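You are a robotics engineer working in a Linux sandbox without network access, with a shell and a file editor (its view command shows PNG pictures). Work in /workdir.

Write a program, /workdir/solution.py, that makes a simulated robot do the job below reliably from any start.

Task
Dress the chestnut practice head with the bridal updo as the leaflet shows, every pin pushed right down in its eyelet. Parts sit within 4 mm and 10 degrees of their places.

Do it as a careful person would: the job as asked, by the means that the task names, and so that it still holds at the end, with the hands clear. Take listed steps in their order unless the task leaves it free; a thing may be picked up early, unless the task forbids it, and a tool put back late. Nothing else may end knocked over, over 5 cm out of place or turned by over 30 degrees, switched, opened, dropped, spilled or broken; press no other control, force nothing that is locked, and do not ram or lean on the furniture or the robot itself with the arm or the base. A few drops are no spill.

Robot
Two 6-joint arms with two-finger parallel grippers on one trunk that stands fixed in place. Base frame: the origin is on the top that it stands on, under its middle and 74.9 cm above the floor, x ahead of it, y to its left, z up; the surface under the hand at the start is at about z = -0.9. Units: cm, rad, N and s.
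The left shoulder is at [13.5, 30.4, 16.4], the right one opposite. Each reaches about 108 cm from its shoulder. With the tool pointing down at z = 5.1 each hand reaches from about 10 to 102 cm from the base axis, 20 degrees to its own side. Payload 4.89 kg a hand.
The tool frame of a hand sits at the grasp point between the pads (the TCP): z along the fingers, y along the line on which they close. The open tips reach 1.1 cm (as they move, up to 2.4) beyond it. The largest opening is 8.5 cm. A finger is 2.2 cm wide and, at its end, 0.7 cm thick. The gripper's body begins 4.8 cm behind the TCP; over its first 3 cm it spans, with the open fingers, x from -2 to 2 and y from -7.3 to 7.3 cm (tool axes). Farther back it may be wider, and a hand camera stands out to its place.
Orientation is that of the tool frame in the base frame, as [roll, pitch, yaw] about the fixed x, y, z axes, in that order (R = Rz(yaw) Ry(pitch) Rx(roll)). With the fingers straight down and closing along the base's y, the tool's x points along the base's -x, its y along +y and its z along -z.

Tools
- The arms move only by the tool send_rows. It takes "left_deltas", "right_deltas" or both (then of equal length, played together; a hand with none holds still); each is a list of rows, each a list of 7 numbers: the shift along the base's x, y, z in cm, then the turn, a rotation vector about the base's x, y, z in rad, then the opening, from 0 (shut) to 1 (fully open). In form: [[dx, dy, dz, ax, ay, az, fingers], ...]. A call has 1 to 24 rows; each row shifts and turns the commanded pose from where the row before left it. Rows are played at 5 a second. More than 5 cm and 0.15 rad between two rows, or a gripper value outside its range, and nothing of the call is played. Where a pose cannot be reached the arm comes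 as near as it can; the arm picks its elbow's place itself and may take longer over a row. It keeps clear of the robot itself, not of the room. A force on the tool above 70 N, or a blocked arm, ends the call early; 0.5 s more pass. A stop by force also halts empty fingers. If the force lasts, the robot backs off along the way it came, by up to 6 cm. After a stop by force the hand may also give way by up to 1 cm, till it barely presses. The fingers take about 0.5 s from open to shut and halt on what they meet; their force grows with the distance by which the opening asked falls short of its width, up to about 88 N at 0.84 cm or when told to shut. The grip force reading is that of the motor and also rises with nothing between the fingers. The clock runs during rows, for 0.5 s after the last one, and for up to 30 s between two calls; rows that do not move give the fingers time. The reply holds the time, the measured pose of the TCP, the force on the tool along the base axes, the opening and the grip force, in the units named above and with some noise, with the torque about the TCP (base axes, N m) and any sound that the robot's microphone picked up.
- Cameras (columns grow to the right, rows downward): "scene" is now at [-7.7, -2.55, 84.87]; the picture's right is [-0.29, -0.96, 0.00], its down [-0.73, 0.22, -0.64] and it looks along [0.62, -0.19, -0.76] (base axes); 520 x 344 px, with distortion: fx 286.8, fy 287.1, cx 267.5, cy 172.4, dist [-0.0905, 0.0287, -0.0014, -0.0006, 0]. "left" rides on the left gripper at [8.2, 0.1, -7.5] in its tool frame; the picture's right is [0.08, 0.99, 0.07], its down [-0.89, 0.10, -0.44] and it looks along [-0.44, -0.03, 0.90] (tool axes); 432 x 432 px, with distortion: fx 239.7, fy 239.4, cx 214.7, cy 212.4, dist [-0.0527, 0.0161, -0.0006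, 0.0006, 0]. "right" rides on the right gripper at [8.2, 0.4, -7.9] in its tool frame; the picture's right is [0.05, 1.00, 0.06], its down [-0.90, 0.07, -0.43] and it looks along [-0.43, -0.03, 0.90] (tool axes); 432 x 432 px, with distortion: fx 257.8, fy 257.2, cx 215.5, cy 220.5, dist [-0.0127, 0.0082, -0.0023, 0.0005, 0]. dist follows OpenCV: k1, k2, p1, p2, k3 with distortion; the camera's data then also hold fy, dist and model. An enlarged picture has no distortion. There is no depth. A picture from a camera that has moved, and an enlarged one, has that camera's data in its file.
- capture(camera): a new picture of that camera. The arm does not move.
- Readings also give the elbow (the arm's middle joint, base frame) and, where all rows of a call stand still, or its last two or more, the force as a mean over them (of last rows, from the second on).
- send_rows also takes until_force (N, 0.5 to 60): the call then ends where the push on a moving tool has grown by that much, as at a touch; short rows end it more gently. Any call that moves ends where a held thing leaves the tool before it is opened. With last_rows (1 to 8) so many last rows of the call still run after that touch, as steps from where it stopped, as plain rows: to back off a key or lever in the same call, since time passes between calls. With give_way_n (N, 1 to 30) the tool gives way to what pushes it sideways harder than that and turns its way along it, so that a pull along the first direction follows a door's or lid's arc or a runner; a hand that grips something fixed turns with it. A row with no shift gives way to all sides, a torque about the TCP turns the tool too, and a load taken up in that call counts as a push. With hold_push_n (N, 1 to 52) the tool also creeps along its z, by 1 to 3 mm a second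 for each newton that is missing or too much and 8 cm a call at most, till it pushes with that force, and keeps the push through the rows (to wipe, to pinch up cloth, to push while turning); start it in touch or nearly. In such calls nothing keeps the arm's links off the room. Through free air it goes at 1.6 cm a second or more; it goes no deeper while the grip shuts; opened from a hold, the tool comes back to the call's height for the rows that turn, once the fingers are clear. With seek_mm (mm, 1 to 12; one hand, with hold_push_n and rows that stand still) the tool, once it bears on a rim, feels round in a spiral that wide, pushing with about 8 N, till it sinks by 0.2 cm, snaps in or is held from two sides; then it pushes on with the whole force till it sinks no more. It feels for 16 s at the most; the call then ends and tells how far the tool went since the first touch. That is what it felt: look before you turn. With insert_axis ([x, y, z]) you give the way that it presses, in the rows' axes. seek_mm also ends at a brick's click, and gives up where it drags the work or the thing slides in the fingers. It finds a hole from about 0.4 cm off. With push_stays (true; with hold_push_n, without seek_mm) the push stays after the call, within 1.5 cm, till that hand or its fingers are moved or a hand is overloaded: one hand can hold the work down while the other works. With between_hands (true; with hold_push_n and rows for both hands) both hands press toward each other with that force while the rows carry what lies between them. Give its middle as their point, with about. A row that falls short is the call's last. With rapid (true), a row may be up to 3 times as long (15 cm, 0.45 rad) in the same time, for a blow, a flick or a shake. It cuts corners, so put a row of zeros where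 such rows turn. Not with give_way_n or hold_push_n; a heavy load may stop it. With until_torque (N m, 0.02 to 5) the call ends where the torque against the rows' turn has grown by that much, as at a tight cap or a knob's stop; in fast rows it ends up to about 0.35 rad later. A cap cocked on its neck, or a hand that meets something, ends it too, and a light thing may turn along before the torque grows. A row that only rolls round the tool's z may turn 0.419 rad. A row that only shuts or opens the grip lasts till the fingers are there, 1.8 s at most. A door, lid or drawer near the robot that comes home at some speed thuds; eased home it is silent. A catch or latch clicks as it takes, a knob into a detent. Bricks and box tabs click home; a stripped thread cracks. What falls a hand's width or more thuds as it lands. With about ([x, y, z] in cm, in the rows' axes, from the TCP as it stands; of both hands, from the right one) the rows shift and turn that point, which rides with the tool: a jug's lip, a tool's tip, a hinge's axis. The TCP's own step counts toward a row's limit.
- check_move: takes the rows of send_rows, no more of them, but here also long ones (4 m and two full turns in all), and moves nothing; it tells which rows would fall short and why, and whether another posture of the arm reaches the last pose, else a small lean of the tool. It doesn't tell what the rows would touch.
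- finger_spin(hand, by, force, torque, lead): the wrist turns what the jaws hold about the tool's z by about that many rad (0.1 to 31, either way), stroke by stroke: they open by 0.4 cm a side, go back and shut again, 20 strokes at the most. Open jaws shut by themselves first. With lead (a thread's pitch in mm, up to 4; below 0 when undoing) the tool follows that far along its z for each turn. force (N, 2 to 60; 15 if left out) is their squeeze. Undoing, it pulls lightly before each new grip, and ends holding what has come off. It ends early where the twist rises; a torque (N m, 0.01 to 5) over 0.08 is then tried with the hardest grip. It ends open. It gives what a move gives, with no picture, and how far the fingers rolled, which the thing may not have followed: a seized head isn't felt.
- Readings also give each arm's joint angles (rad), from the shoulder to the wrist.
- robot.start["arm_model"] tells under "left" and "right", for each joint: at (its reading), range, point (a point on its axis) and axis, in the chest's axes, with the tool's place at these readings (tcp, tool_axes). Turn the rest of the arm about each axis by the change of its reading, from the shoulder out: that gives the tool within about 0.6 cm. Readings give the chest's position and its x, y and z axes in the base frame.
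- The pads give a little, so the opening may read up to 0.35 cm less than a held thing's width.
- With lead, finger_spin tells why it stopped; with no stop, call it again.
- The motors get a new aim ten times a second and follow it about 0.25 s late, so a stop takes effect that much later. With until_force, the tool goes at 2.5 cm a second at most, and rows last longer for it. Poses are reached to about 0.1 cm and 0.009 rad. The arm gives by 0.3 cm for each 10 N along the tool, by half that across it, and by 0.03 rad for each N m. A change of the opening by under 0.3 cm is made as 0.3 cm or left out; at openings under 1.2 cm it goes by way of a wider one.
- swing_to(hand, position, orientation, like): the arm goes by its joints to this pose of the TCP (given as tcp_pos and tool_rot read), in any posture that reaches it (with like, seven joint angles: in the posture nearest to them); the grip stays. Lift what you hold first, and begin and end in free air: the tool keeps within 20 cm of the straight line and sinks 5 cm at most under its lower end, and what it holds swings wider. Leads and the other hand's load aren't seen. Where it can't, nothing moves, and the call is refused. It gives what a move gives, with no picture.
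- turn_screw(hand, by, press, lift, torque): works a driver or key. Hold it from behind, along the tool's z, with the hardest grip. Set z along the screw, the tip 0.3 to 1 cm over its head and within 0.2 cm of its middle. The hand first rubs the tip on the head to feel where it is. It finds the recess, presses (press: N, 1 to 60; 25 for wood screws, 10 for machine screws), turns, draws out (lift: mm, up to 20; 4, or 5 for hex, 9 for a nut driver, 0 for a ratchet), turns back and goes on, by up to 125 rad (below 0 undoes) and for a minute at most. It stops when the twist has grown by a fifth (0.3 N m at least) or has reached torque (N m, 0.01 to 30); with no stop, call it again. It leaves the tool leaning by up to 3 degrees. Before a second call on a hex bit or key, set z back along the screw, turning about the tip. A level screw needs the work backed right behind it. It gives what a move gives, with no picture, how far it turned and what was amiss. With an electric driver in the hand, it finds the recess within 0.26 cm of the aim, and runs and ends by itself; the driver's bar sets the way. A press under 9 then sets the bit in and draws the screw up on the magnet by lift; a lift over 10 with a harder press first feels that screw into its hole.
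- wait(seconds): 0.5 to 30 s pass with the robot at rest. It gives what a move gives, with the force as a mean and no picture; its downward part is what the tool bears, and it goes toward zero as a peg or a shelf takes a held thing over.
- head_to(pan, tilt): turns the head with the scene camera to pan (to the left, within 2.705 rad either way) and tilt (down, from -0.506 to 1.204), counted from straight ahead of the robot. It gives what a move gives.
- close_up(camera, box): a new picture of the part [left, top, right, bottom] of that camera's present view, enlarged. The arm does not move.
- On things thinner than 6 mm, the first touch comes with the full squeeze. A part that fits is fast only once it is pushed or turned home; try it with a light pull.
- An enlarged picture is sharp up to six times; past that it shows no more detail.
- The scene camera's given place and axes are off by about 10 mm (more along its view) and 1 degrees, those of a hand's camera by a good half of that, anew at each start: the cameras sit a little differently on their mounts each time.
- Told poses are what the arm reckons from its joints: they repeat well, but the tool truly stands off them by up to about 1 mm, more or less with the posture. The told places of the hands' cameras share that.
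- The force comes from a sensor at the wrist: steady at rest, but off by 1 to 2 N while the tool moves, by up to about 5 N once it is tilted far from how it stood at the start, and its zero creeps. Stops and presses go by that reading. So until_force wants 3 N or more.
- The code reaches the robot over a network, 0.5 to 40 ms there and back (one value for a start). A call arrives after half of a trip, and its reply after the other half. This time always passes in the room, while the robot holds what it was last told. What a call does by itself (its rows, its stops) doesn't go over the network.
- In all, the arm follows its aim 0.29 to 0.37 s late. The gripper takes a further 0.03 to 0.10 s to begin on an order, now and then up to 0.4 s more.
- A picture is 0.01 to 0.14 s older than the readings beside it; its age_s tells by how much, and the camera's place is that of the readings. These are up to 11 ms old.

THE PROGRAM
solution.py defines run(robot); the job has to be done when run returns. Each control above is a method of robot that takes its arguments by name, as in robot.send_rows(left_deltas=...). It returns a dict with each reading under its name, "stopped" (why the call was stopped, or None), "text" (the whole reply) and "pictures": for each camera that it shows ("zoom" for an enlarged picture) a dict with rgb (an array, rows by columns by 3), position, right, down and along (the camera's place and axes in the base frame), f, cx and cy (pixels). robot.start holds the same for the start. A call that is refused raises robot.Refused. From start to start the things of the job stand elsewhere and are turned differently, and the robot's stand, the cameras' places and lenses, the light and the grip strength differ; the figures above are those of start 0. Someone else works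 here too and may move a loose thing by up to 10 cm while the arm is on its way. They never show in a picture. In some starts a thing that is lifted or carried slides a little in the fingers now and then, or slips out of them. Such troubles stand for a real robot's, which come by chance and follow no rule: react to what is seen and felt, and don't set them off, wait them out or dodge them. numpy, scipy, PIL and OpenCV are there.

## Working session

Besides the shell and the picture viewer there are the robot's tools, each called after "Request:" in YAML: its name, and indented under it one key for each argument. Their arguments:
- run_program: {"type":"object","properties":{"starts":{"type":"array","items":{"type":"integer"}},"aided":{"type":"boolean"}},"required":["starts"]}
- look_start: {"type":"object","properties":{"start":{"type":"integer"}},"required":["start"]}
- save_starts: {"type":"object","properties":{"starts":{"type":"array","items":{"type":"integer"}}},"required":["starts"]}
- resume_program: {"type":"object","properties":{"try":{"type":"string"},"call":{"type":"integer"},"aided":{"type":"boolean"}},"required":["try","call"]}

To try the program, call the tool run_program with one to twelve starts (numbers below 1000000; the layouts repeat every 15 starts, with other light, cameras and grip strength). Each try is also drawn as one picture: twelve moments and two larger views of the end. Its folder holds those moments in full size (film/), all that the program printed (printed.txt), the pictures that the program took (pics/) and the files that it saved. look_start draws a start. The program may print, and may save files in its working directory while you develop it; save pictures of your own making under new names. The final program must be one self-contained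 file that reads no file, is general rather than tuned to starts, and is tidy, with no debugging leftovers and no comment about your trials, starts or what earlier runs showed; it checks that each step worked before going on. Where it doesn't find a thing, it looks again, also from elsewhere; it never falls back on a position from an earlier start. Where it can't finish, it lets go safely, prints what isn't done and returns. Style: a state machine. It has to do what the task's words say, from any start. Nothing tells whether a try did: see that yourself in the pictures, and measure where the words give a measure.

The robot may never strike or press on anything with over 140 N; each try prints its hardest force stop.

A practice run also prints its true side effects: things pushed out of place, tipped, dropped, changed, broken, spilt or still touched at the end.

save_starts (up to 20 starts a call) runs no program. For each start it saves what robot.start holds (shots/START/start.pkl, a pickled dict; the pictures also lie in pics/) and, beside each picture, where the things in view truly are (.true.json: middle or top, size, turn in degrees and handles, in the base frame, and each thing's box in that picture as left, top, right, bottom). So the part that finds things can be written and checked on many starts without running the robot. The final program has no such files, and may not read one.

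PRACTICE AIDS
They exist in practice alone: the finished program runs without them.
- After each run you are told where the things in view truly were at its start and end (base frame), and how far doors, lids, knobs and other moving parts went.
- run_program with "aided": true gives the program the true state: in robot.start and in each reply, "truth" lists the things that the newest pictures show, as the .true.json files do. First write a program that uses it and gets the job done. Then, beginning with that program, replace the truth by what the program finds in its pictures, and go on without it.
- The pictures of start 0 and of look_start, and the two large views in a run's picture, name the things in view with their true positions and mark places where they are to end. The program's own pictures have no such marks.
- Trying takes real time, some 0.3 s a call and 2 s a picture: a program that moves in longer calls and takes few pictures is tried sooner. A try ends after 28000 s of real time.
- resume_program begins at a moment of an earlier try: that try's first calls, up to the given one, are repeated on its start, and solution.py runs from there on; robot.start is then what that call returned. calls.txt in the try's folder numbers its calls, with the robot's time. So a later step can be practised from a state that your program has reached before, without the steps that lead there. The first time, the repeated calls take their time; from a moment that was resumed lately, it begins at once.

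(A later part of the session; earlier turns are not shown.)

```bash
cd /workdir && wc -l src/*.py && cat build.sh
```

```text
   299 src/a_core.py
    81 src/b_cam.py
   202 src/c_see.py
   217 src/d_shape.py
    20 src/dbg.py
    56 src/dbg2.py
   205 src/e_find.py
   260 src/f_arm.py
   108 src/g_bench.py
   226 src/g_plan.py
   333 src/h_job.py
    38 src/x0.py
    66 src/x1.py
    24 src/x2.py
    19 src/x3.py
    72 src/x4.py
  2226 total
#!/bin/bash
# usage: build.sh extra files...
cd /workdir; cat src/[a-h]_*.py "$@" > solution.py; python3 -m py_compile solution.py
```

```bash
cd /workdir && cat src/h_job.py
```

```text
# ---------------------------------------------------------------- the job

class Job:
    """The state machine. Each state is a method that returns the next state."""
    MOST_SETBACKS = 30
    # For the left arm, from the head's foot: where the camera goes and what it looks at. The right arm mirrors them.
    SURVEY = (((12, 16, 45), (2, 16, 0)), ((14, 44, 45), (-4, 32, 0)), ((-12, 58, 45), (-18, 36, 0)),
              ((-24, 38, 48), (-2, 26, 0)), ((-30, 8, 48), (-14, 10, 0)))

    def __init__(self, robot):
        self.robot, self.random = robot, np.random.default_rng(0)
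        self.bench = Bench(np.array([80.0, 0, 0]), 0.0)
        self.arms = [Arm(robot, hand, self.obstacles) for hand in HANDS]
        self.arms[0].partner, self.arms[1].partner = self.arms[::-1]
        self.part = self.move = self.hold = self.seat = self.put = None
        self.hair, self.views = {}, []
        self.surveys = self.setbacks = self.misses = 0
        self.gauged = self.direct = False

    def obstacles(self):
        return self.bench.obstacles()

    def run(self):
        state = self.find_head
        while state:
            state = self.step(state)

    def step(self, state):
        try:
            return state()
        except (Setback, self.robot.Refused) as trouble:
            print(f"Setback in {state.__name__}: {trouble}.")
            self.setbacks += 1
            return self.recover(trouble)

    # -- states that find the work

    def find_head(self):
        for arm in self.arms:
            arm.park()
        for pan, tilt in ((0.0, 0.85), (0.3, 0.75), (-0.3, 0.75), (0.0, 0.6)):
            self.robot.head_to(pan=pan, tilt=tilt)
            found = find_head_roughly(Picture(self.robot.capture(camera="scene")["pictures"]["scene"], np.zeros(6)))
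            if found:
                self.bench, self.hair = Bench(*found), {}
                return self.calibrate
        raise Setback("the head was not found")

    def calibrate(self):
        """Looks at the stub's eyelet from all sides: that gives its place and the errors of the cameras' mounts."""
        tops, hair = [], {}
        for arm in self.arms:
            fit = self.fit_mount(arm)
            tops.append(fit.point)
            self.bench.set_head(np.mean(tops, 0), (fit.point[2] + 0.9) / HEAD_HEIGHT)
            angles, radii = grid(np.arange(60) * np.pi / 30, np.arange(2, 5.5, 0.3))
            hair[arm] = colours([view for view, _ in fit.views], fit.point - 2.7 * UP + heading(angles) * radii[:, None])
        if norm(tops[0] - tops[1]) > 0.5:
            raise Setback("the two cameras disagree about the stub")
        self.hair = hair
        return self.survey

    def fit_mount(self, arm):
        fit, sights = MountFit(self.bench.top), sights_round((0.7, 0.95, 1.25), 12)
        for _ in range(16):
            if len(fit.views) < 3:
                aims = ((0, -0.25),) if len(fit.views) < 2 else ((-0.5, -0.5), (0.5, -0.5), (0, 0.12), (-0.5, 0), (0.5, 0))
                distances = (22, 28) if len(fit.views) < 2 else (14, 19, 30)
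                postures = np.vstack([arm.viewpoints(fit.point, sights, distance, aim)[0]
                                      for distance in distances for aim in aims])
            merits = fit.gain(*arm.camera_pose(*arm.linkage.pose(postures))) - 0.3 * arm.effort(postures)
            arm.travel(postures[np.argmax(merits + self.random.uniform(0, 0.3, len(merits)) - 9 * (arm.effort(postures) < 0.3))])
            postures = postures[arm.effort(postures) > 0.3]
            width = 12 if len(fit.views) < 2 else 6
            picture = arm.close_up(fit.point, width)
            eyelet = find_eyelet(picture, fit.point, width)
            if eyelet is not None:
                fit.add(picture, picture.project(eyelet))
                arm.fix = fit.fix
            if np.sum(fit.misses < 0.12) >= 9:
                return fit
        raise Setback(f"the {arm.hand} camera does not find the stub's eyelet")

    def survey(self):
        """Looks over the whole table, each time from somewhat other places, and takes stock."""
        bench, pictures = self.bench, []
        for arm in self.arms[::-1]:
            mirror, own = np.array([1, np.sign(arm.linkage.base[1]), 1]), []
            arm.set_grip(MAX_OPENING)
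            arm.partner.park()
            for eye, target in self.SURVEY:
                eye = eye + self.random.uniform(-1, 1, 3) * [12, 12, 4] * min(self.surveys, 1)
                arm.look_from(bench.at(mirror * eye), bench.at(mirror * target))
                own += arm.overview()
            arm.palette.learn(self.hair[arm], colours(own, bench.area(1.0, (-22, 14), (-45, 45))))
            pictures += own
        self.surveys += 1
        mask_above(pictures, [bench.head] + bench.worn, bench.floor + 5)
        if not self.gauged:
            self.gauge(pictures)
        bench.take_stock(pictures)
        if bench.wanted()[0] in bench.missing() or (bench.missing() and self.surveys < 3):
            raise Mislaid(f"not every {bench.missing()[0]} was found")
        return self.inspect

    def gauge(self, pictures):
        """Finds the size of the things from how far the ring lies below the stub, and the way that the head faces."""
        bench = self.bench
        places = bench.area(1.0)
        ring = find_hoop(bench.kit["ring"], pictures, places[norm(places - bench.at((0, 0, 0))) > 10])
        if ring is None:
            raise Mislaid("the ring was not found")
        views = self.look_at(ring, 2)
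        for _ in range(3):
            ring = fit_hoop(bench.kit["ring"], ring.centre, views)
            bench.set_head(bench.top, (bench.top[2] - ring.centre[2] - ring.shape.top) / 20.9)
        screw = find_screws(pictures, bench.head, bench.scale)
        if screw is None:
            raise Mislaid("the screws of the head's foot were not found")
        bench.direction, self.gauged = wrap(screw - np.pi / 4, np.pi / 2), True

    def look_at(self, thing, count):
        """Close pictures of a thing from different sides, by the nearer arm if that gets a plain view."""
        others = self.bench.things(thing)
        blockers = [obstacle for other in others for obstacle in other.obstacles()]
        pictures = []
        for _ in range(count):
            views = []
            for arm in sorted(self.arms, key=lambda arm: norm(arm.linkage.base - thing.centre) - 15 * (arm is self.arm)):
                if not views or views[0][1] > 0.3:
                    views.append((*arm.best_view(thing.landmarks(), blockers, (0.65, 0.9, 1.15, 1.4), (27, 38), pictures), arm))
            posture, _, arm = min(views, key=lambda view: view[1])
            if posture is None:
                raise Setback(f"there is no view of the {thing.name}")
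            arm.travel(posture)
            pictures.append(arm.close_up(thing.centre, 2 * thing.shape.section.reach + 4))
        mask_above(pictures, [other for other in others if not isinstance(other.shape, Pin)], thing.centre[2] + 1)
        return pictures

    # -- states that fetch a part

    def inspect(self):
        """Chooses the next part, one that lies badly before one that stands, and finds its exact pose."""
        bench = self.bench
        if not bench.wanted():
            return self.finish
        choices = [thing for thing in bench.loose if thing.name == bench.wanted()[0]]
        if not choices:
            return self.survey
        part = self.part = min(choices, key=lambda thing: 3 * thing.setbacks + thing.axis[2] - 2 * (thing is self.part))
        self.views = self.look_at(part, 2)
        if isinstance(part.shape, Hoop):
            seen = bench.on_table(fit_hoop(part.shape, part.centre, self.views))
        else:
            seen = fit_pin(part.shape, part.centre, self.views, bench.floor)
        if seen.share(self.views, part.shape.bulk, 0.4) < 0.5:
            raise Mislaid(f"the {part.name} is not where it was")
        part.centre, part.axes = seen.centre, seen.axes
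        return self.plan

    def plan(self):
        """Plans to bring the part straight to a seat, or else to a better place on the table."""
        bench, part = self.bench, self.part
        obstacles, seats = bench.obstacles(part), Poses.into(*bench.seats())
        holds = wall_holds(part.shape) if isinstance(part.shape, Hoop) else head_holds(part.shape)

        def aside(arm):
            return resting_poses(arm, part, bench)

        direct = plan_move(self.arms, part, holds, Poses.of(part, 36), lambda arm: seats, obstacles)
        self.move = direct or plan_move(self.arms, part, holds, Poses.of(part, 36), aside, obstacles)
        if not self.move and abs(part.axis[2]) < 0.6:
            self.move = plan_move(self.arms, part, end_holds(part, bench.floor), Poses.of(part, 1), aside, obstacles)
        if not self.move:
            raise Setback(f"there is no way to take the {part.name}")
        self.arm, self.direct = self.move.arm, self.move is direct
        return self.pick

    def pick(self):
        arm, take, part = self.arm, self.move.take, self.part
        arm.set_grip(take.opening)
        arm.go_to(take.place + take.empty_way, take.axes)
        if part.share([arm.close_up(part.centre, 2 * part.shape.section.reach + 2)], part.shape.bulk, 0.5) < 0.35:
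            raise Mislaid(f"the {part.name} is not where it was")
        arm.slide(take.place + 0.2 * take.empty_way, take.axes) and arm.slide(take.place, take.axes, 0.25)
        if norm(arm.place - take.place) > 0.45:
            raise Mislaid(f"the fingers met something at the {part.name}")
        arm.set_grip(take.hold.width - (1.3 if isinstance(part.shape, Hoop) else 0.7))
        if not arm.grips():
            raise Mislaid(f"the fingers missed the {part.name}")
        self.hold, arm.load, self.misses = take.hold.as_seen(part, arm), take.hold.load(part.shape), 0
        self.bench.loose.remove(part)
        if not arm.slide(arm.place + take.loaded_way, until_force=15) or not arm.grips():
            raise Mislaid(f"the {part.name} did not come along")
        return self.carry

    def carry(self):
        arm, put = self.arm, self.move.put
        self.put = put
        arm.go_to(put.place + put.loaded_way, put.axes)
        if not arm.grips():
            raise Mislaid(f"the {self.part.name} slipped out")
        return self.align if self.direct else self.lay_down

    def lay_down(self):
        arm, put, part = self.arm, self.put, self.part
        arm.slide(put.place + UP, put.axes) and arm.slide(put.place, put.axes, 0.25, 3)
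        laid = self.hold.carried(part.shape, arm)
        part.centre, part.axes = laid.centre, laid.axes
        self.let_go()
        self.bench.loose.append(part)
        return self.inspect

    def let_go(self):
        arm = self.arm
        arm.set_grip(arm.opening + self.hold.plays[-1])
        self.hold, arm.load = None, arm.load[:0]
        arm.slide(arm.place + self.put.empty_way, until_force=10)

    # -- states that fit a part

    def align(self):
        """Holds the part just over its seat, sees how it truly sits in the fingers, and sets it right."""
        arm, bench, put = self.arm, self.bench, self.put
        seats, depth = bench.seats()
        self.seat = min(seats, key=lambda seat: norm(seat.centre - put.centre))
        arm.slide(put.place + put.loaded_way - 2 * UP, put.axes)
        held = self.see_held()
        self.hold = self.hold.as_seen(held, arm)
        self.put = best_stance(arm, self.hold, held.shape, Poses.into([self.seat], depth, upright(held.axes), 10), bench.obstacles())
        if self.put is None:
            raise Setback(f"the {held.name} sits badly in the fingers")
        if norm(turn_between(arm.axes, self.put.axes)) < 0.25:
            return self.lower
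        arm.slide(arm.place + 2 * UP)
        arm.go_to(self.put.place + self.put.loaded_way, self.put.axes)
        return self.try_again()

    def try_again(self):
        self.misses += 1
        if self.misses > 4:
            raise Setback(f"the {self.part.name} does not go in")
        return self.align

    def see_held(self):
        """The held part as its own hand's camera and the other one show it."""
        arm, watcher, shape = self.arm, self.arm.partner, self.part.shape
        expected = self.hold.carried(shape, arm)
        blockers = self.bench.obstacles()[1:] + arm.fingers()
        if isinstance(shape, Hoop):
            points, width, elevations = expected.landmarks(), 2 * shape.radius + 3, (0.6, 0.8, 1.0)
        else:
            eyelet = self.seat.centre + shape.collar * UP
            points = np.vstack([eyelet + 0.3 * UP, expected.centre + np.c_[[shape.bottom, shape.bottom + 1.2]] * expected.axis])
            width, elevations = 8, (0.3, 0.45, 0.6, 0.8)
        pictures = [arm.close_up(points.mean(0), width)]
        plain = pictures[:int(in_sight(pictures[0].place, points, blockers + expected.bulk(), 0.9).min() > 0)]
        while len(plain) < 2:
            posture, _ = watcher.best_view(points, blockers + arm.body(0) + expected.bulk(), elevations, (24, 32), plain)
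            if posture is None:
                raise Setback(f"there is no view of the held {shape.name}")
            watcher.travel(posture)
            pictures.append(watcher.close_up(points.mean(0), width))
            plain = plain + pictures[-1:]
        self.views = pictures
        if isinstance(shape, Hoop):
            held, telling = refit(expected, shape.pieces[1:], pictures, 0.3, 0.05), shape.pieces[1:]
        else:
            for picture in pictures:
                register(picture, eyelet, shape.scale)
            held, telling = fit_held_pin(expected, pictures), shape.pieces[:1]
        if held.share(plain, telling) < 0.25:
            raise Setback(f"the {shape.name} does not show clearly in the fingers")
        return held

    def lower(self):
        """Lowers the part into its seat, gently where it first may meet the rim, and lets it go."""
        arm, put = self.arm, self.put
        rim = put.place + put.loaded_way - 3 * UP
        arm.slide(rim + 0.7 * UP, put.axes)
        arm.slide(rim + 0.3 * UP, put.axes)
        arm.slide(rim - 0.6 * UP, put.axes, 0.12, 3) and arm.slide(put.place, put.axes, 0.25, 3)
        if arm.place[2] > rim[2] - 0.75:
            arm.slide(rim + UP, until_force=15)
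            return self.try_again()
        self.let_go()
        return self.check_hoop if isinstance(self.part.shape, Hoop) else self.press

    def check_hoop(self):
        """Finds the bun or ring on the head; its eyelets are the seats of the pins."""
        self.bench.worn.append(self.seat)
        self.views = self.look_at(self.seat, 2)
        hoop = refit(self.bench.worn.pop(), self.seat.shape.pieces[1:], self.views, 0.3, 0.05)
        if hoop.share(self.views, hoop.shape.pieces[1:]) < 0.3:
            raise Mislaid(f"the {hoop.name} is not on the head")
        self.bench.worn.append(hoop)
        return self.inspect

    def press(self):
        """Pushes the pin right down with the shut fingertips; where they stop tells whether it is home."""
        arm, seat, bench = self.arm, self.seat, self.bench
        stances = [best_stance(arm, hold, seat.shape, Poses.of(seat, 24, 2.5), bench.obstacles())
                   for hold in pressing_holds(seat.shape)]
        stance = min(filter(None, stances), key=lambda s: s.hold.cost + s.cost + norm(turn_between(arm.axes, s.axes)))
        bench.worn.append(seat)
        arm.set_grip(0)
        arm.go_to(stance.place + stance.loaded_way, stance.axes)
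        free = arm.slide(stance.place - 0.6 * UP, stance.axes, 0.2, 6)
        proud = arm.place[2] - stance.place[2]
        print("press", free, proud, arm.force)
        arm.slide(stance.place + stance.loaded_way, until_force=15)
        if free:
            bench.worn.pop()
            raise Mislaid(f"the {seat.name} is not in its eyelet")
        return self.inspect

    # -- states that end things

    def recover(self, trouble):
        raise trouble

    def finish(self):
        for arm in (self.arm, self.arm.partner):
            arm.park()
        if self.bench.wanted():
            print("Not done:", ", ".join(self.bench.wanted()))


def run(robot):
    Job(robot).run()
```

```bash
cd /workdir && cat src/g_plan.py src/g_bench.py
```

```text
# ---------------------------------------------------------------- planning how to take and leave a thing

class Hold:
    """A way to hold a thing: the tool's pose in the thing's frame, and the width between the pads.

    `plays` are the amounts by which the fingers may be opened beyond that width, the roomiest first.
    """

    def __init__(self, place, axes, width, plays, cost=0.0):
        self.place, self.axes, self.width, self.plays, self.cost = place, axes, width, plays, cost

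    @classmethod
    def by_tips(cls, tips, axes, width, plays, cost):
        return cls(tips - tip_reach(width) * axes[:, 2], axes, width, plays, cost)

    def carried(self, shape, arm):
        """Where the thing is while this arm holds it so."""
        axes = arm.axes @ self.axes.T
        return Thing(shape, arm.place - axes @ self.place, axes)

    def as_seen(self, thing, arm):
        """This hold, corrected by where the held thing was seen."""
        return Hold((arm.place - thing.centre) @ thing.axes, thing.axes.T @ arm.axes, arm.opening, self.plays)

    def load(self, shape):
        """Balls (tool frame) that cover the held thing."""
        return np.c_[(shape.balls[:, :3] - self.place) @ self.axes, shape.balls[:, 3]]


def slanted(degrees):
    """The tool's axes, turned from straight down about the line on which the fingers close."""
    return turn([0, 1, 0], np.radians(degrees)) @ TOOL_DOWN


def head_holds(pin):
    """Holds by the two sides of a pin's head, at any slant, and with the head nearer to the pads' edges if need be."""
    holds = []
    for slant, aside, (depth, shy, cost) in itertools.product(
            range(-170, 181, 10), (0, -0.6, 0.6), ((0.7, 0, 0), (0.35, 0, 0.5), (0.3, 0.55, 2.0))):
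        tips = slanted(slant) @ [aside, 0, depth] + shy * pin.top * np.sign(90 - abs(slant)) * UP
        holds.append(Hold.by_tips(tips, slanted(slant), 2 * pin.radius, (1.2, 0.6),
                                  cost + abs(aside) + min(abs(slant) / 50, 1.8) ** 2))
    return holds


def end_holds(pin, floor):
    """Holds by the two ends of a lying pin, for one that has no room at its sides."""
    axes, along = frame_along(pin.axis), unit(pin.axis * [1, 1, 0])
    ends = np.percentile((pin.surface() - pin.centre) @ along, [0, 100])
    level = np.stack([np.cross(along, UP), along, UP], 1)
    holds = []
    for slant, aside, flip in itertools.product(range(-40, 41, 10), (0, -0.4, 0.4, -0.75, 0.75), (0, np.pi)):
        tool = level @ slanted(slant) @ turn(UP, flip)
        height = floor + 0.15 + FINGER_HALF_WIDTH * abs(tool[2, 0]) - pin.centre[2]
        holds.append(Hold.by_tips(level @ [aside, ends.mean(), height] @ axes, axes.T @ tool, np.ptp(ends), (1.2, 0.6),
                                  12 + abs(aside) + abs(slant) / 10))
    return holds


def wall_holds(hoop):
    """Holds by a hoop's wall, leaning so that the outer finger all but meets the table and the inner one stays high."""
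    lean, radius, width, play = (0.45, 2.55, 4.25, 0.55) if hoop.name == "bun" else (0.47, 5.85, 2.55, 0.8)
    width, holds = width * hoop.scale, []
    for slant, flip in itertools.product((0, -10, 10), (0, np.pi)):
        tool = turn([1, 0, 0], -lean) @ slanted(slant) @ turn(UP, flip)
        height = hoop.bottom + 0.13 - min((finger_corners(width + play, side, 0) @ tool[2]).min() for side in (-1, 1))
        place = (radius * hoop.scale * np.array([0, 1, 0]) - tip_reach(width) * tool[:, 2]) * [1, 1, 0] + height * UP
        holds.append(Hold(place, tool, width, (play,), abs(slant) / 3))
    return holds


def pressing_holds(pin):
    """Ways to set the shut fingertips on a pin's head."""
    return [Hold.by_tips(pin.top * UP + slanted(slant) @ [np.sign(slant), 0, 0], slanted(slant), 0, (0,), abs(slant) / 25)
            for slant in (0, -20, 20, -32, 32, -45, 45)]


class Poses:
    """Poses that a thing may be left in or taken from, each with a cost and the height that it is lowered from."""

    def __init__(self, centres, frames, costs, heights):
        self.frames = frames
        self.centres = np.broadcast_to(centres, (len(frames), 3))
        self.costs, self.heights = np.broadcast_to(costs, len(frames)), np.broadcast_to(heights, len(frames))

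    @classmethod
    def of(cls, thing, count, height=5.0):
        """A round thing as it lies, turned about its axis in so many ways."""
        return cls(thing.centre, frame_along(thing.axis) @ turn(UP, np.arange(count) * 2 * np.pi / count), 0, height)

    @classmethod
    def into(cls, seats, depth, axes=np.eye(3), spin_cost=0.0):
        """In or partly in one of the seats: far enough for the part to find the rest of the way when let go."""
        shape = seats[0].shape
        if isinstance(shape, Hoop):
            axes, spins, shorts = seats[0].axes, np.arange(0, 6.28, shape.pitch), np.arange(0.15, 0.65 * depth, 0.2)
        else:
            spins, shorts = wrap(np.arange(20) * np.pi / 10), np.linspace(0.1, depth - 0.95, 4)
        seat, spin, short = grid(np.arange(len(seats)), spins, shorts)
        centres = np.array([seat.centre for seat in seats])[seat] + short[:, None] * UP
        return cls(centres, turn(UP, spin) @ axes, 3 * (short / depth) + spin_cost * np.abs(spin), depth - short + 3.0)

    def tools(self, holds):
        """The tool's places and axes for every hold (first index) and pose."""
        places, axes = np.array([hold.place for hold in holds]), np.array([hold.axes for hold in holds])
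        return self.centres + np.einsum("pij,hj->hpi", self.frames, places), self.frames @ axes[:, None]


class Stance:
    """Where the tool takes or leaves a thing, and its straight ways from there with and without the thing."""

    def __init__(self, hold, place, axes, opening, centre, cost, empty_way, loaded_way):
        self.hold, self.place, self.axes, self.opening, self.centre = hold, place, axes, opening, centre
        self.cost, self.empty_way, self.loaded_way = cost, empty_way, loaded_way


def awkwardness(arm, places, axes, obstacles, opening):
    """A cost for each tool pose that grows near obstacles and the joints' ends; infinite where it won't do."""
    costs = np.full(places.shape[:-1], np.inf)
    downward = axes[..., 2, 2] < -0.15
    postures, gaps = arm.rate(places[downward], axes[downward], obstacles, opening)
    slack = np.minimum(postures - Linkage.LOW, Linkage.HIGH - postures)
    costs[downward] = np.where(gaps > 0.1, 3 * np.sum(ramp(slack, 0.35, 0) ** 2, -1) + 2 * ramp(gaps, 0.5, 0.1) ** 2
                               + 0.1 * arm.effort(postures), np.inf)
    return costs


def hold_costs(arm, holds, poses, obstacles, plays):
    """The cost of each play, hold and pose."""
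    places, axes = poses.tools(holds)
    return np.array([awkwardness(arm, places, axes, obstacles, holds[0].width + play) + 1.5 * tighter + poses.costs
                     for tighter, play in enumerate(plays)])


def free_way(arm, place, axes, ways, obstacles, opening, load=None):
    """The first of the straight ways from a tool pose on which neither arm nor load comes too near anything."""
    for way in ways:
        places = place + np.array([0, 0.1, 0.25, 0.45, 0.7, 1.0])[:, None] * way
        postures, gaps = arm.rate(places[1:], np.tile(axes, (5, 1, 1)), obstacles, opening)
        if gaps.min() < 0.08 or np.ptp(postures, axis=0).max() > 1:
            continue
        if load is not None:
            gaps = clearance(places[:, None] + load[:, :3] @ axes.T, load[:, 3], obstacles[1:])
            if gaps.min() < min(gaps[0], 0.2) - 0.15:
                continue
        return way
    return None


def best_stance(arm, hold, shape, poses, obstacles, taking=False):
    """The cheapest stance for this hold among the poses, or None."""
    plays = hold.plays if taking else hold.plays[-1:]
    costs = hold_costs(arm, [hold], poses, obstacles, plays)[:, 0]
    (places,), (tools,) = poses.tools([hold])
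    for play, pose in zip(*np.unravel_index(np.argsort(costs, axis=None)[:min(12, np.isfinite(costs).sum())], costs.shape)):
        place, axes, opening, height = places[pose], tools[pose], hold.width + plays[play], poses.heights[pose]
        rise, back = unit(UP - axes[2, 1] * axes[:, 1]), -axes[:, 2]
        empty_way = free_way(arm, place, axes, height * np.array([rise, back]), obstacles, opening)
        if empty_way is None:
            continue
        stuck_in = isinstance(shape, Pin) and poses.frames[pose][2, 2] > 0.97
        lifts = [UP, unit(UP + back), back] if taking and not stuck_in else [UP]
        loaded_way = free_way(arm, place, axes, height * np.array(lifts), obstacles, hold.width,
                              hold.load(shape) if len(lifts) > 1 else None)
        if loaded_way is not None:
            return Stance(hold, place, axes, opening, poses.centres[pose], costs[play, pose], empty_way, loaded_way)
    return None


class Move:
    """How one arm takes a thing and where it leaves it."""

    def __init__(self, arm, take, put):
        self.arm, self.take, self.put = arm, take, put
        self.cost = take.hold.cost + take.cost + put.cost


def plan_move(arms, thing, holds, starts, goals, obstacles):
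    """The cheapest move of a thing from one of the starts to one of each arm's goals, or None."""
    options = []
    for arm in arms:
        costs = hold_costs(arm, holds, starts, obstacles, holds[0].plays).min((0, 2))
        options += [(cost + hold.cost, arm, hold) for cost, hold in zip(costs, holds) if np.isfinite(cost)]
    best, ends = None, {}
    for cost, arm, hold in sorted(options, key=lambda option: option[0]):
        if best and cost > best.cost - 0.6:
            break
        if arm not in ends:
            ends[arm] = goals(arm)
        put = best_stance(arm, hold, thing.shape, ends[arm], obstacles)
        if put and (not best or cost + put.cost < best.cost):
            take = best_stance(arm, hold, thing.shape, starts, obstacles, taking=True)
            if take and (not best or Move(arm, take, put).cost < best.cost):
                best = Move(arm, take, put)
    return best


def resting_poses(arm, thing, bench):
    """Poses on free parts of the table from which this arm can take the thing well."""
    shape, spots = thing.shape, bench.area(3, (-27, 1), (-39, 40))
    room = np.minimum(bench.room(spots + UP, thing, 10), bench.room(spots + 11 * UP, thing, 10)) - shape.radius
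    spots, room = spots[room > 2.0], room[room > 2.0]
    spot, yaw = grid(np.arange(len(spots)), np.arange(12) * np.pi / 6)
    if isinstance(shape, Hoop):
        lying, holds = turn(UP, yaw), wall_holds(shape)[:2]
        attitudes, extras, drops = np.eye(3)[None], np.zeros(1), (0.15,)
    else:
        lying = turn(UP, yaw) @ turn([0, 1, 0], np.pi / 2)
        holds = [Hold.by_tips(np.zeros(3), slanted(-45) @ turn(UP, flip), 2 * shape.radius, (1.2,), 0) for flip in (0, np.pi)]
        as_it_is = angle_between(thing.axis, UP) - np.pi / 2
        attitudes = np.vstack([turn([0, 1, 0], [0, -0.25, 0.17, as_it_is]) @ turn(UP, flip) for flip in (0, np.pi)])
        extras, drops = np.tile([0, 0.5, 1, 7 * abs(as_it_is)], 2), (0.15, 0.45, 0.75)
    handy = Poses(spots[spot] + 1.5 * UP, lying, 0, 0)
    costs = (hold_costs(arm, holds, handy, bench.obstacles(thing), (1.2,)).min((0, 1))
             + (0.03 * norm(spots - thing.centre) + 4 * ramp(room, 7, 2))[spot])
    ranks = np.minimum(costs, 8).reshape(-1, 12).mean(1)
    chosen = []
    for index in np.argsort(ranks):
        if len(chosen) < 4 and all(norm(spots[index] - spots[k]) > 8 for k in chosen):
            chosen.append(index)
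    pose, attitude, drop = grid(np.flatnonzero(np.isin(spot, chosen) & np.isfinite(costs)), np.arange(len(attitudes)), drops)
    frames = lying[pose] @ attitudes[attitude]
    centres = spots[spot[pose]] + (shape.lowest(frames[:, :, 2]) + drop)[:, None] * UP
    return Poses(centres, frames, costs[pose] + 2 * drop + extras[attitude], 4.0)

# ---------------------------------------------------------------- what is known of the work

STEPS = ("bun", "ring") + ("pearl",) * 4 + ("blossom",) * 4 + ("curl",) * 5 + ("rose",)
HEAD_HEIGHT = 23.05


class Bench:
    """The table, the head, and the things on them. `top` is the top of the head's stub."""

    def __init__(self, foot, direction):
        self.direction = direction
        self.fittings, self.loose, self.worn = [], [], []
        table = turn(UP, direction)
        self.unseen = [Box(foot + table @ [-33, -34, 14], table, [26, 56, 30]), Cylinder(foot, foot + 26 * UP, 10, 3),
                       Box([75, 0, 8], np.eye(3), [84, 160, 17])]
        self.set_head(foot + 22 * UP, 1.0)

    def set_head(self, top, scale):
        """The head and all the parts share one scale."""
        self.top, self.scale, self.kit = top, scale, kit(scale)
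        self.head, self.floor = Thing(self.kit["head"], top), top[2] - HEAD_HEIGHT * scale

    def things(self, without=None):
        return [thing for thing in [self.head] + self.fittings + self.loose + self.worn if thing is not without]

    def obstacles(self, without=None):
        table = Box([60, 0, self.floor - 10], np.eye(3), [300, 300, 20])
        return [table] + self.unseen + [obstacle for thing in self.things(without) for obstacle in thing.obstacles()]

    def at(self, offsets):
        """Places from the middle of the head's foot: away from the robot, to the left and up."""
        return np.r_[self.top[:2], self.floor] + np.asarray(offsets, float) @ turn(UP, self.direction).T

    def area(self, step, ahead=(-36, 16), left=(-58, 58)):
        return self.at(np.stack(grid(np.arange(*ahead, step), np.arange(*left, step), 0), 1))

    def room(self, points, without=None, enough=4.0):
        """How far the points are from the things on the table."""
        return clearance(points[:, None], np.zeros(1), self.obstacles(without)[1:], enough)

    def on_table(self, hoop):
        return Thing(hoop.shape, np.r_[hoop.centre[:2], self.floor - hoop.shape.bottom], hoop.axes)

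    # -- taking stock

    def wanted(self):
        return STEPS[len(self.worn):]

    def missing(self):
        names = [thing.name for thing in self.loose]
        return [name for name in dict.fromkeys(self.wanted()) if names.count(name) < self.wanted().count(name)]

    def take_stock(self, pictures):
        """Finds everything on the table anew."""
        leaflet = find_leaflet(pictures, self.area(2, (-44, -20), (-46, -16)), self.direction)
        if leaflet is None:
            raise Mislaid("the leaflet was not found")
        mask_above(pictures, [leaflet], self.floor + 2.5)
        self.unseen, self.fittings, self.loose = [], [leaflet], []
        places = self.area(1.0)
        for name in {"bun", "ring"} & set(self.wanted()):
            hoop = find_hoop(self.kit[name], pictures, places[self.room(places + UP) > 2])
            self.loose += [self.on_table(hoop)] if hoop else []
        self.fittings += find_holders(pictures, places[self.room(places + UP) > 1.2], self.scale)
        for name in ("rose", "blossom", "curl", "pearl"):
            if name in self.wanted():
                self._find_pins(self.kit[name], pictures, self.wanted().count(name))

    def _find_pins(self, shape, pictures, count):
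        places = self.area(0.55)
        points = [places + UP]
        for holder in self.fittings[1:]:
            near = places[holder.obstacles()[0].distance(places) < 2]
            points += [near + z * UP for z in np.arange(1.7, 4.4 * self.scale - shape.collar, 0.7)]
        points = np.vstack(points)
        obstacles = self.obstacles()[1:]
        heads = find_pin_heads(shape, pictures, points[self.room(points, enough=1.0) > 0.3], obstacles)
        if shape.name == "rose":
            stems = 2 * self.scale * all_ways(150)
            heads.sort(key=lambda head: -head[1] - 2 * fused(pictures, "stem", head[0] + stems).max())
        found = []
        for near, likeness in heads:
            if sum(merit > 1.2 for merit, _ in found) < count and all(norm(near - pin.centre) > 2 for _, pin in found):
                views = sorted(showing(pictures, near, obstacles), key=lambda picture: picture.depth(near))[:5]
                pin = fit_pin(shape, near, views, self.floor)
                found.append((likeness + pin.share(views, shape.bulk) + 0.6 * pin.share(views, shape.pieces[:1]), pin))
        self.loose += [pin for merit, pin in sorted(found, key=lambda item: -item[0])[:count] if merit > 0.75]

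    # -- where the parts belong

    def seats(self):
        """The free places of the next part, as things in their final poses, and how far it sinks into them."""
        name, scale = self.wanted()[0], self.scale
        shape = self.kit[name]
        if name in ("bun", "ring"):
            below, depth = (0.7, 2.4) if name == "bun" else (2.2, 4.25)
            return [Thing(shape, self.top - below * scale * UP, turn(UP, self.direction + np.pi / 2))], depth * scale
        eyelets = self.top[None]
        if name != "rose":
            hoop = self.worn[0 if name == "curl" else 1]
            eyelets = hoop.centre + hoop.shape.eyelets @ hoop.axes.T
        if name in ("pearl", "blossom"):
            square = np.abs(wrap(bearing(eyelets - self.top) - self.direction, np.pi / 2)) < np.pi / 8
            eyelets = eyelets[square == (name == "pearl")]
        seats = [Thing(shape, eyelet - shape.collar * UP) for eyelet in eyelets]
        return ([seat for seat in seats if all(norm(seat.centre - pin.centre) > 1.5 for pin in self.worn[2:])],
                shape.collar - shape.bottom)
```

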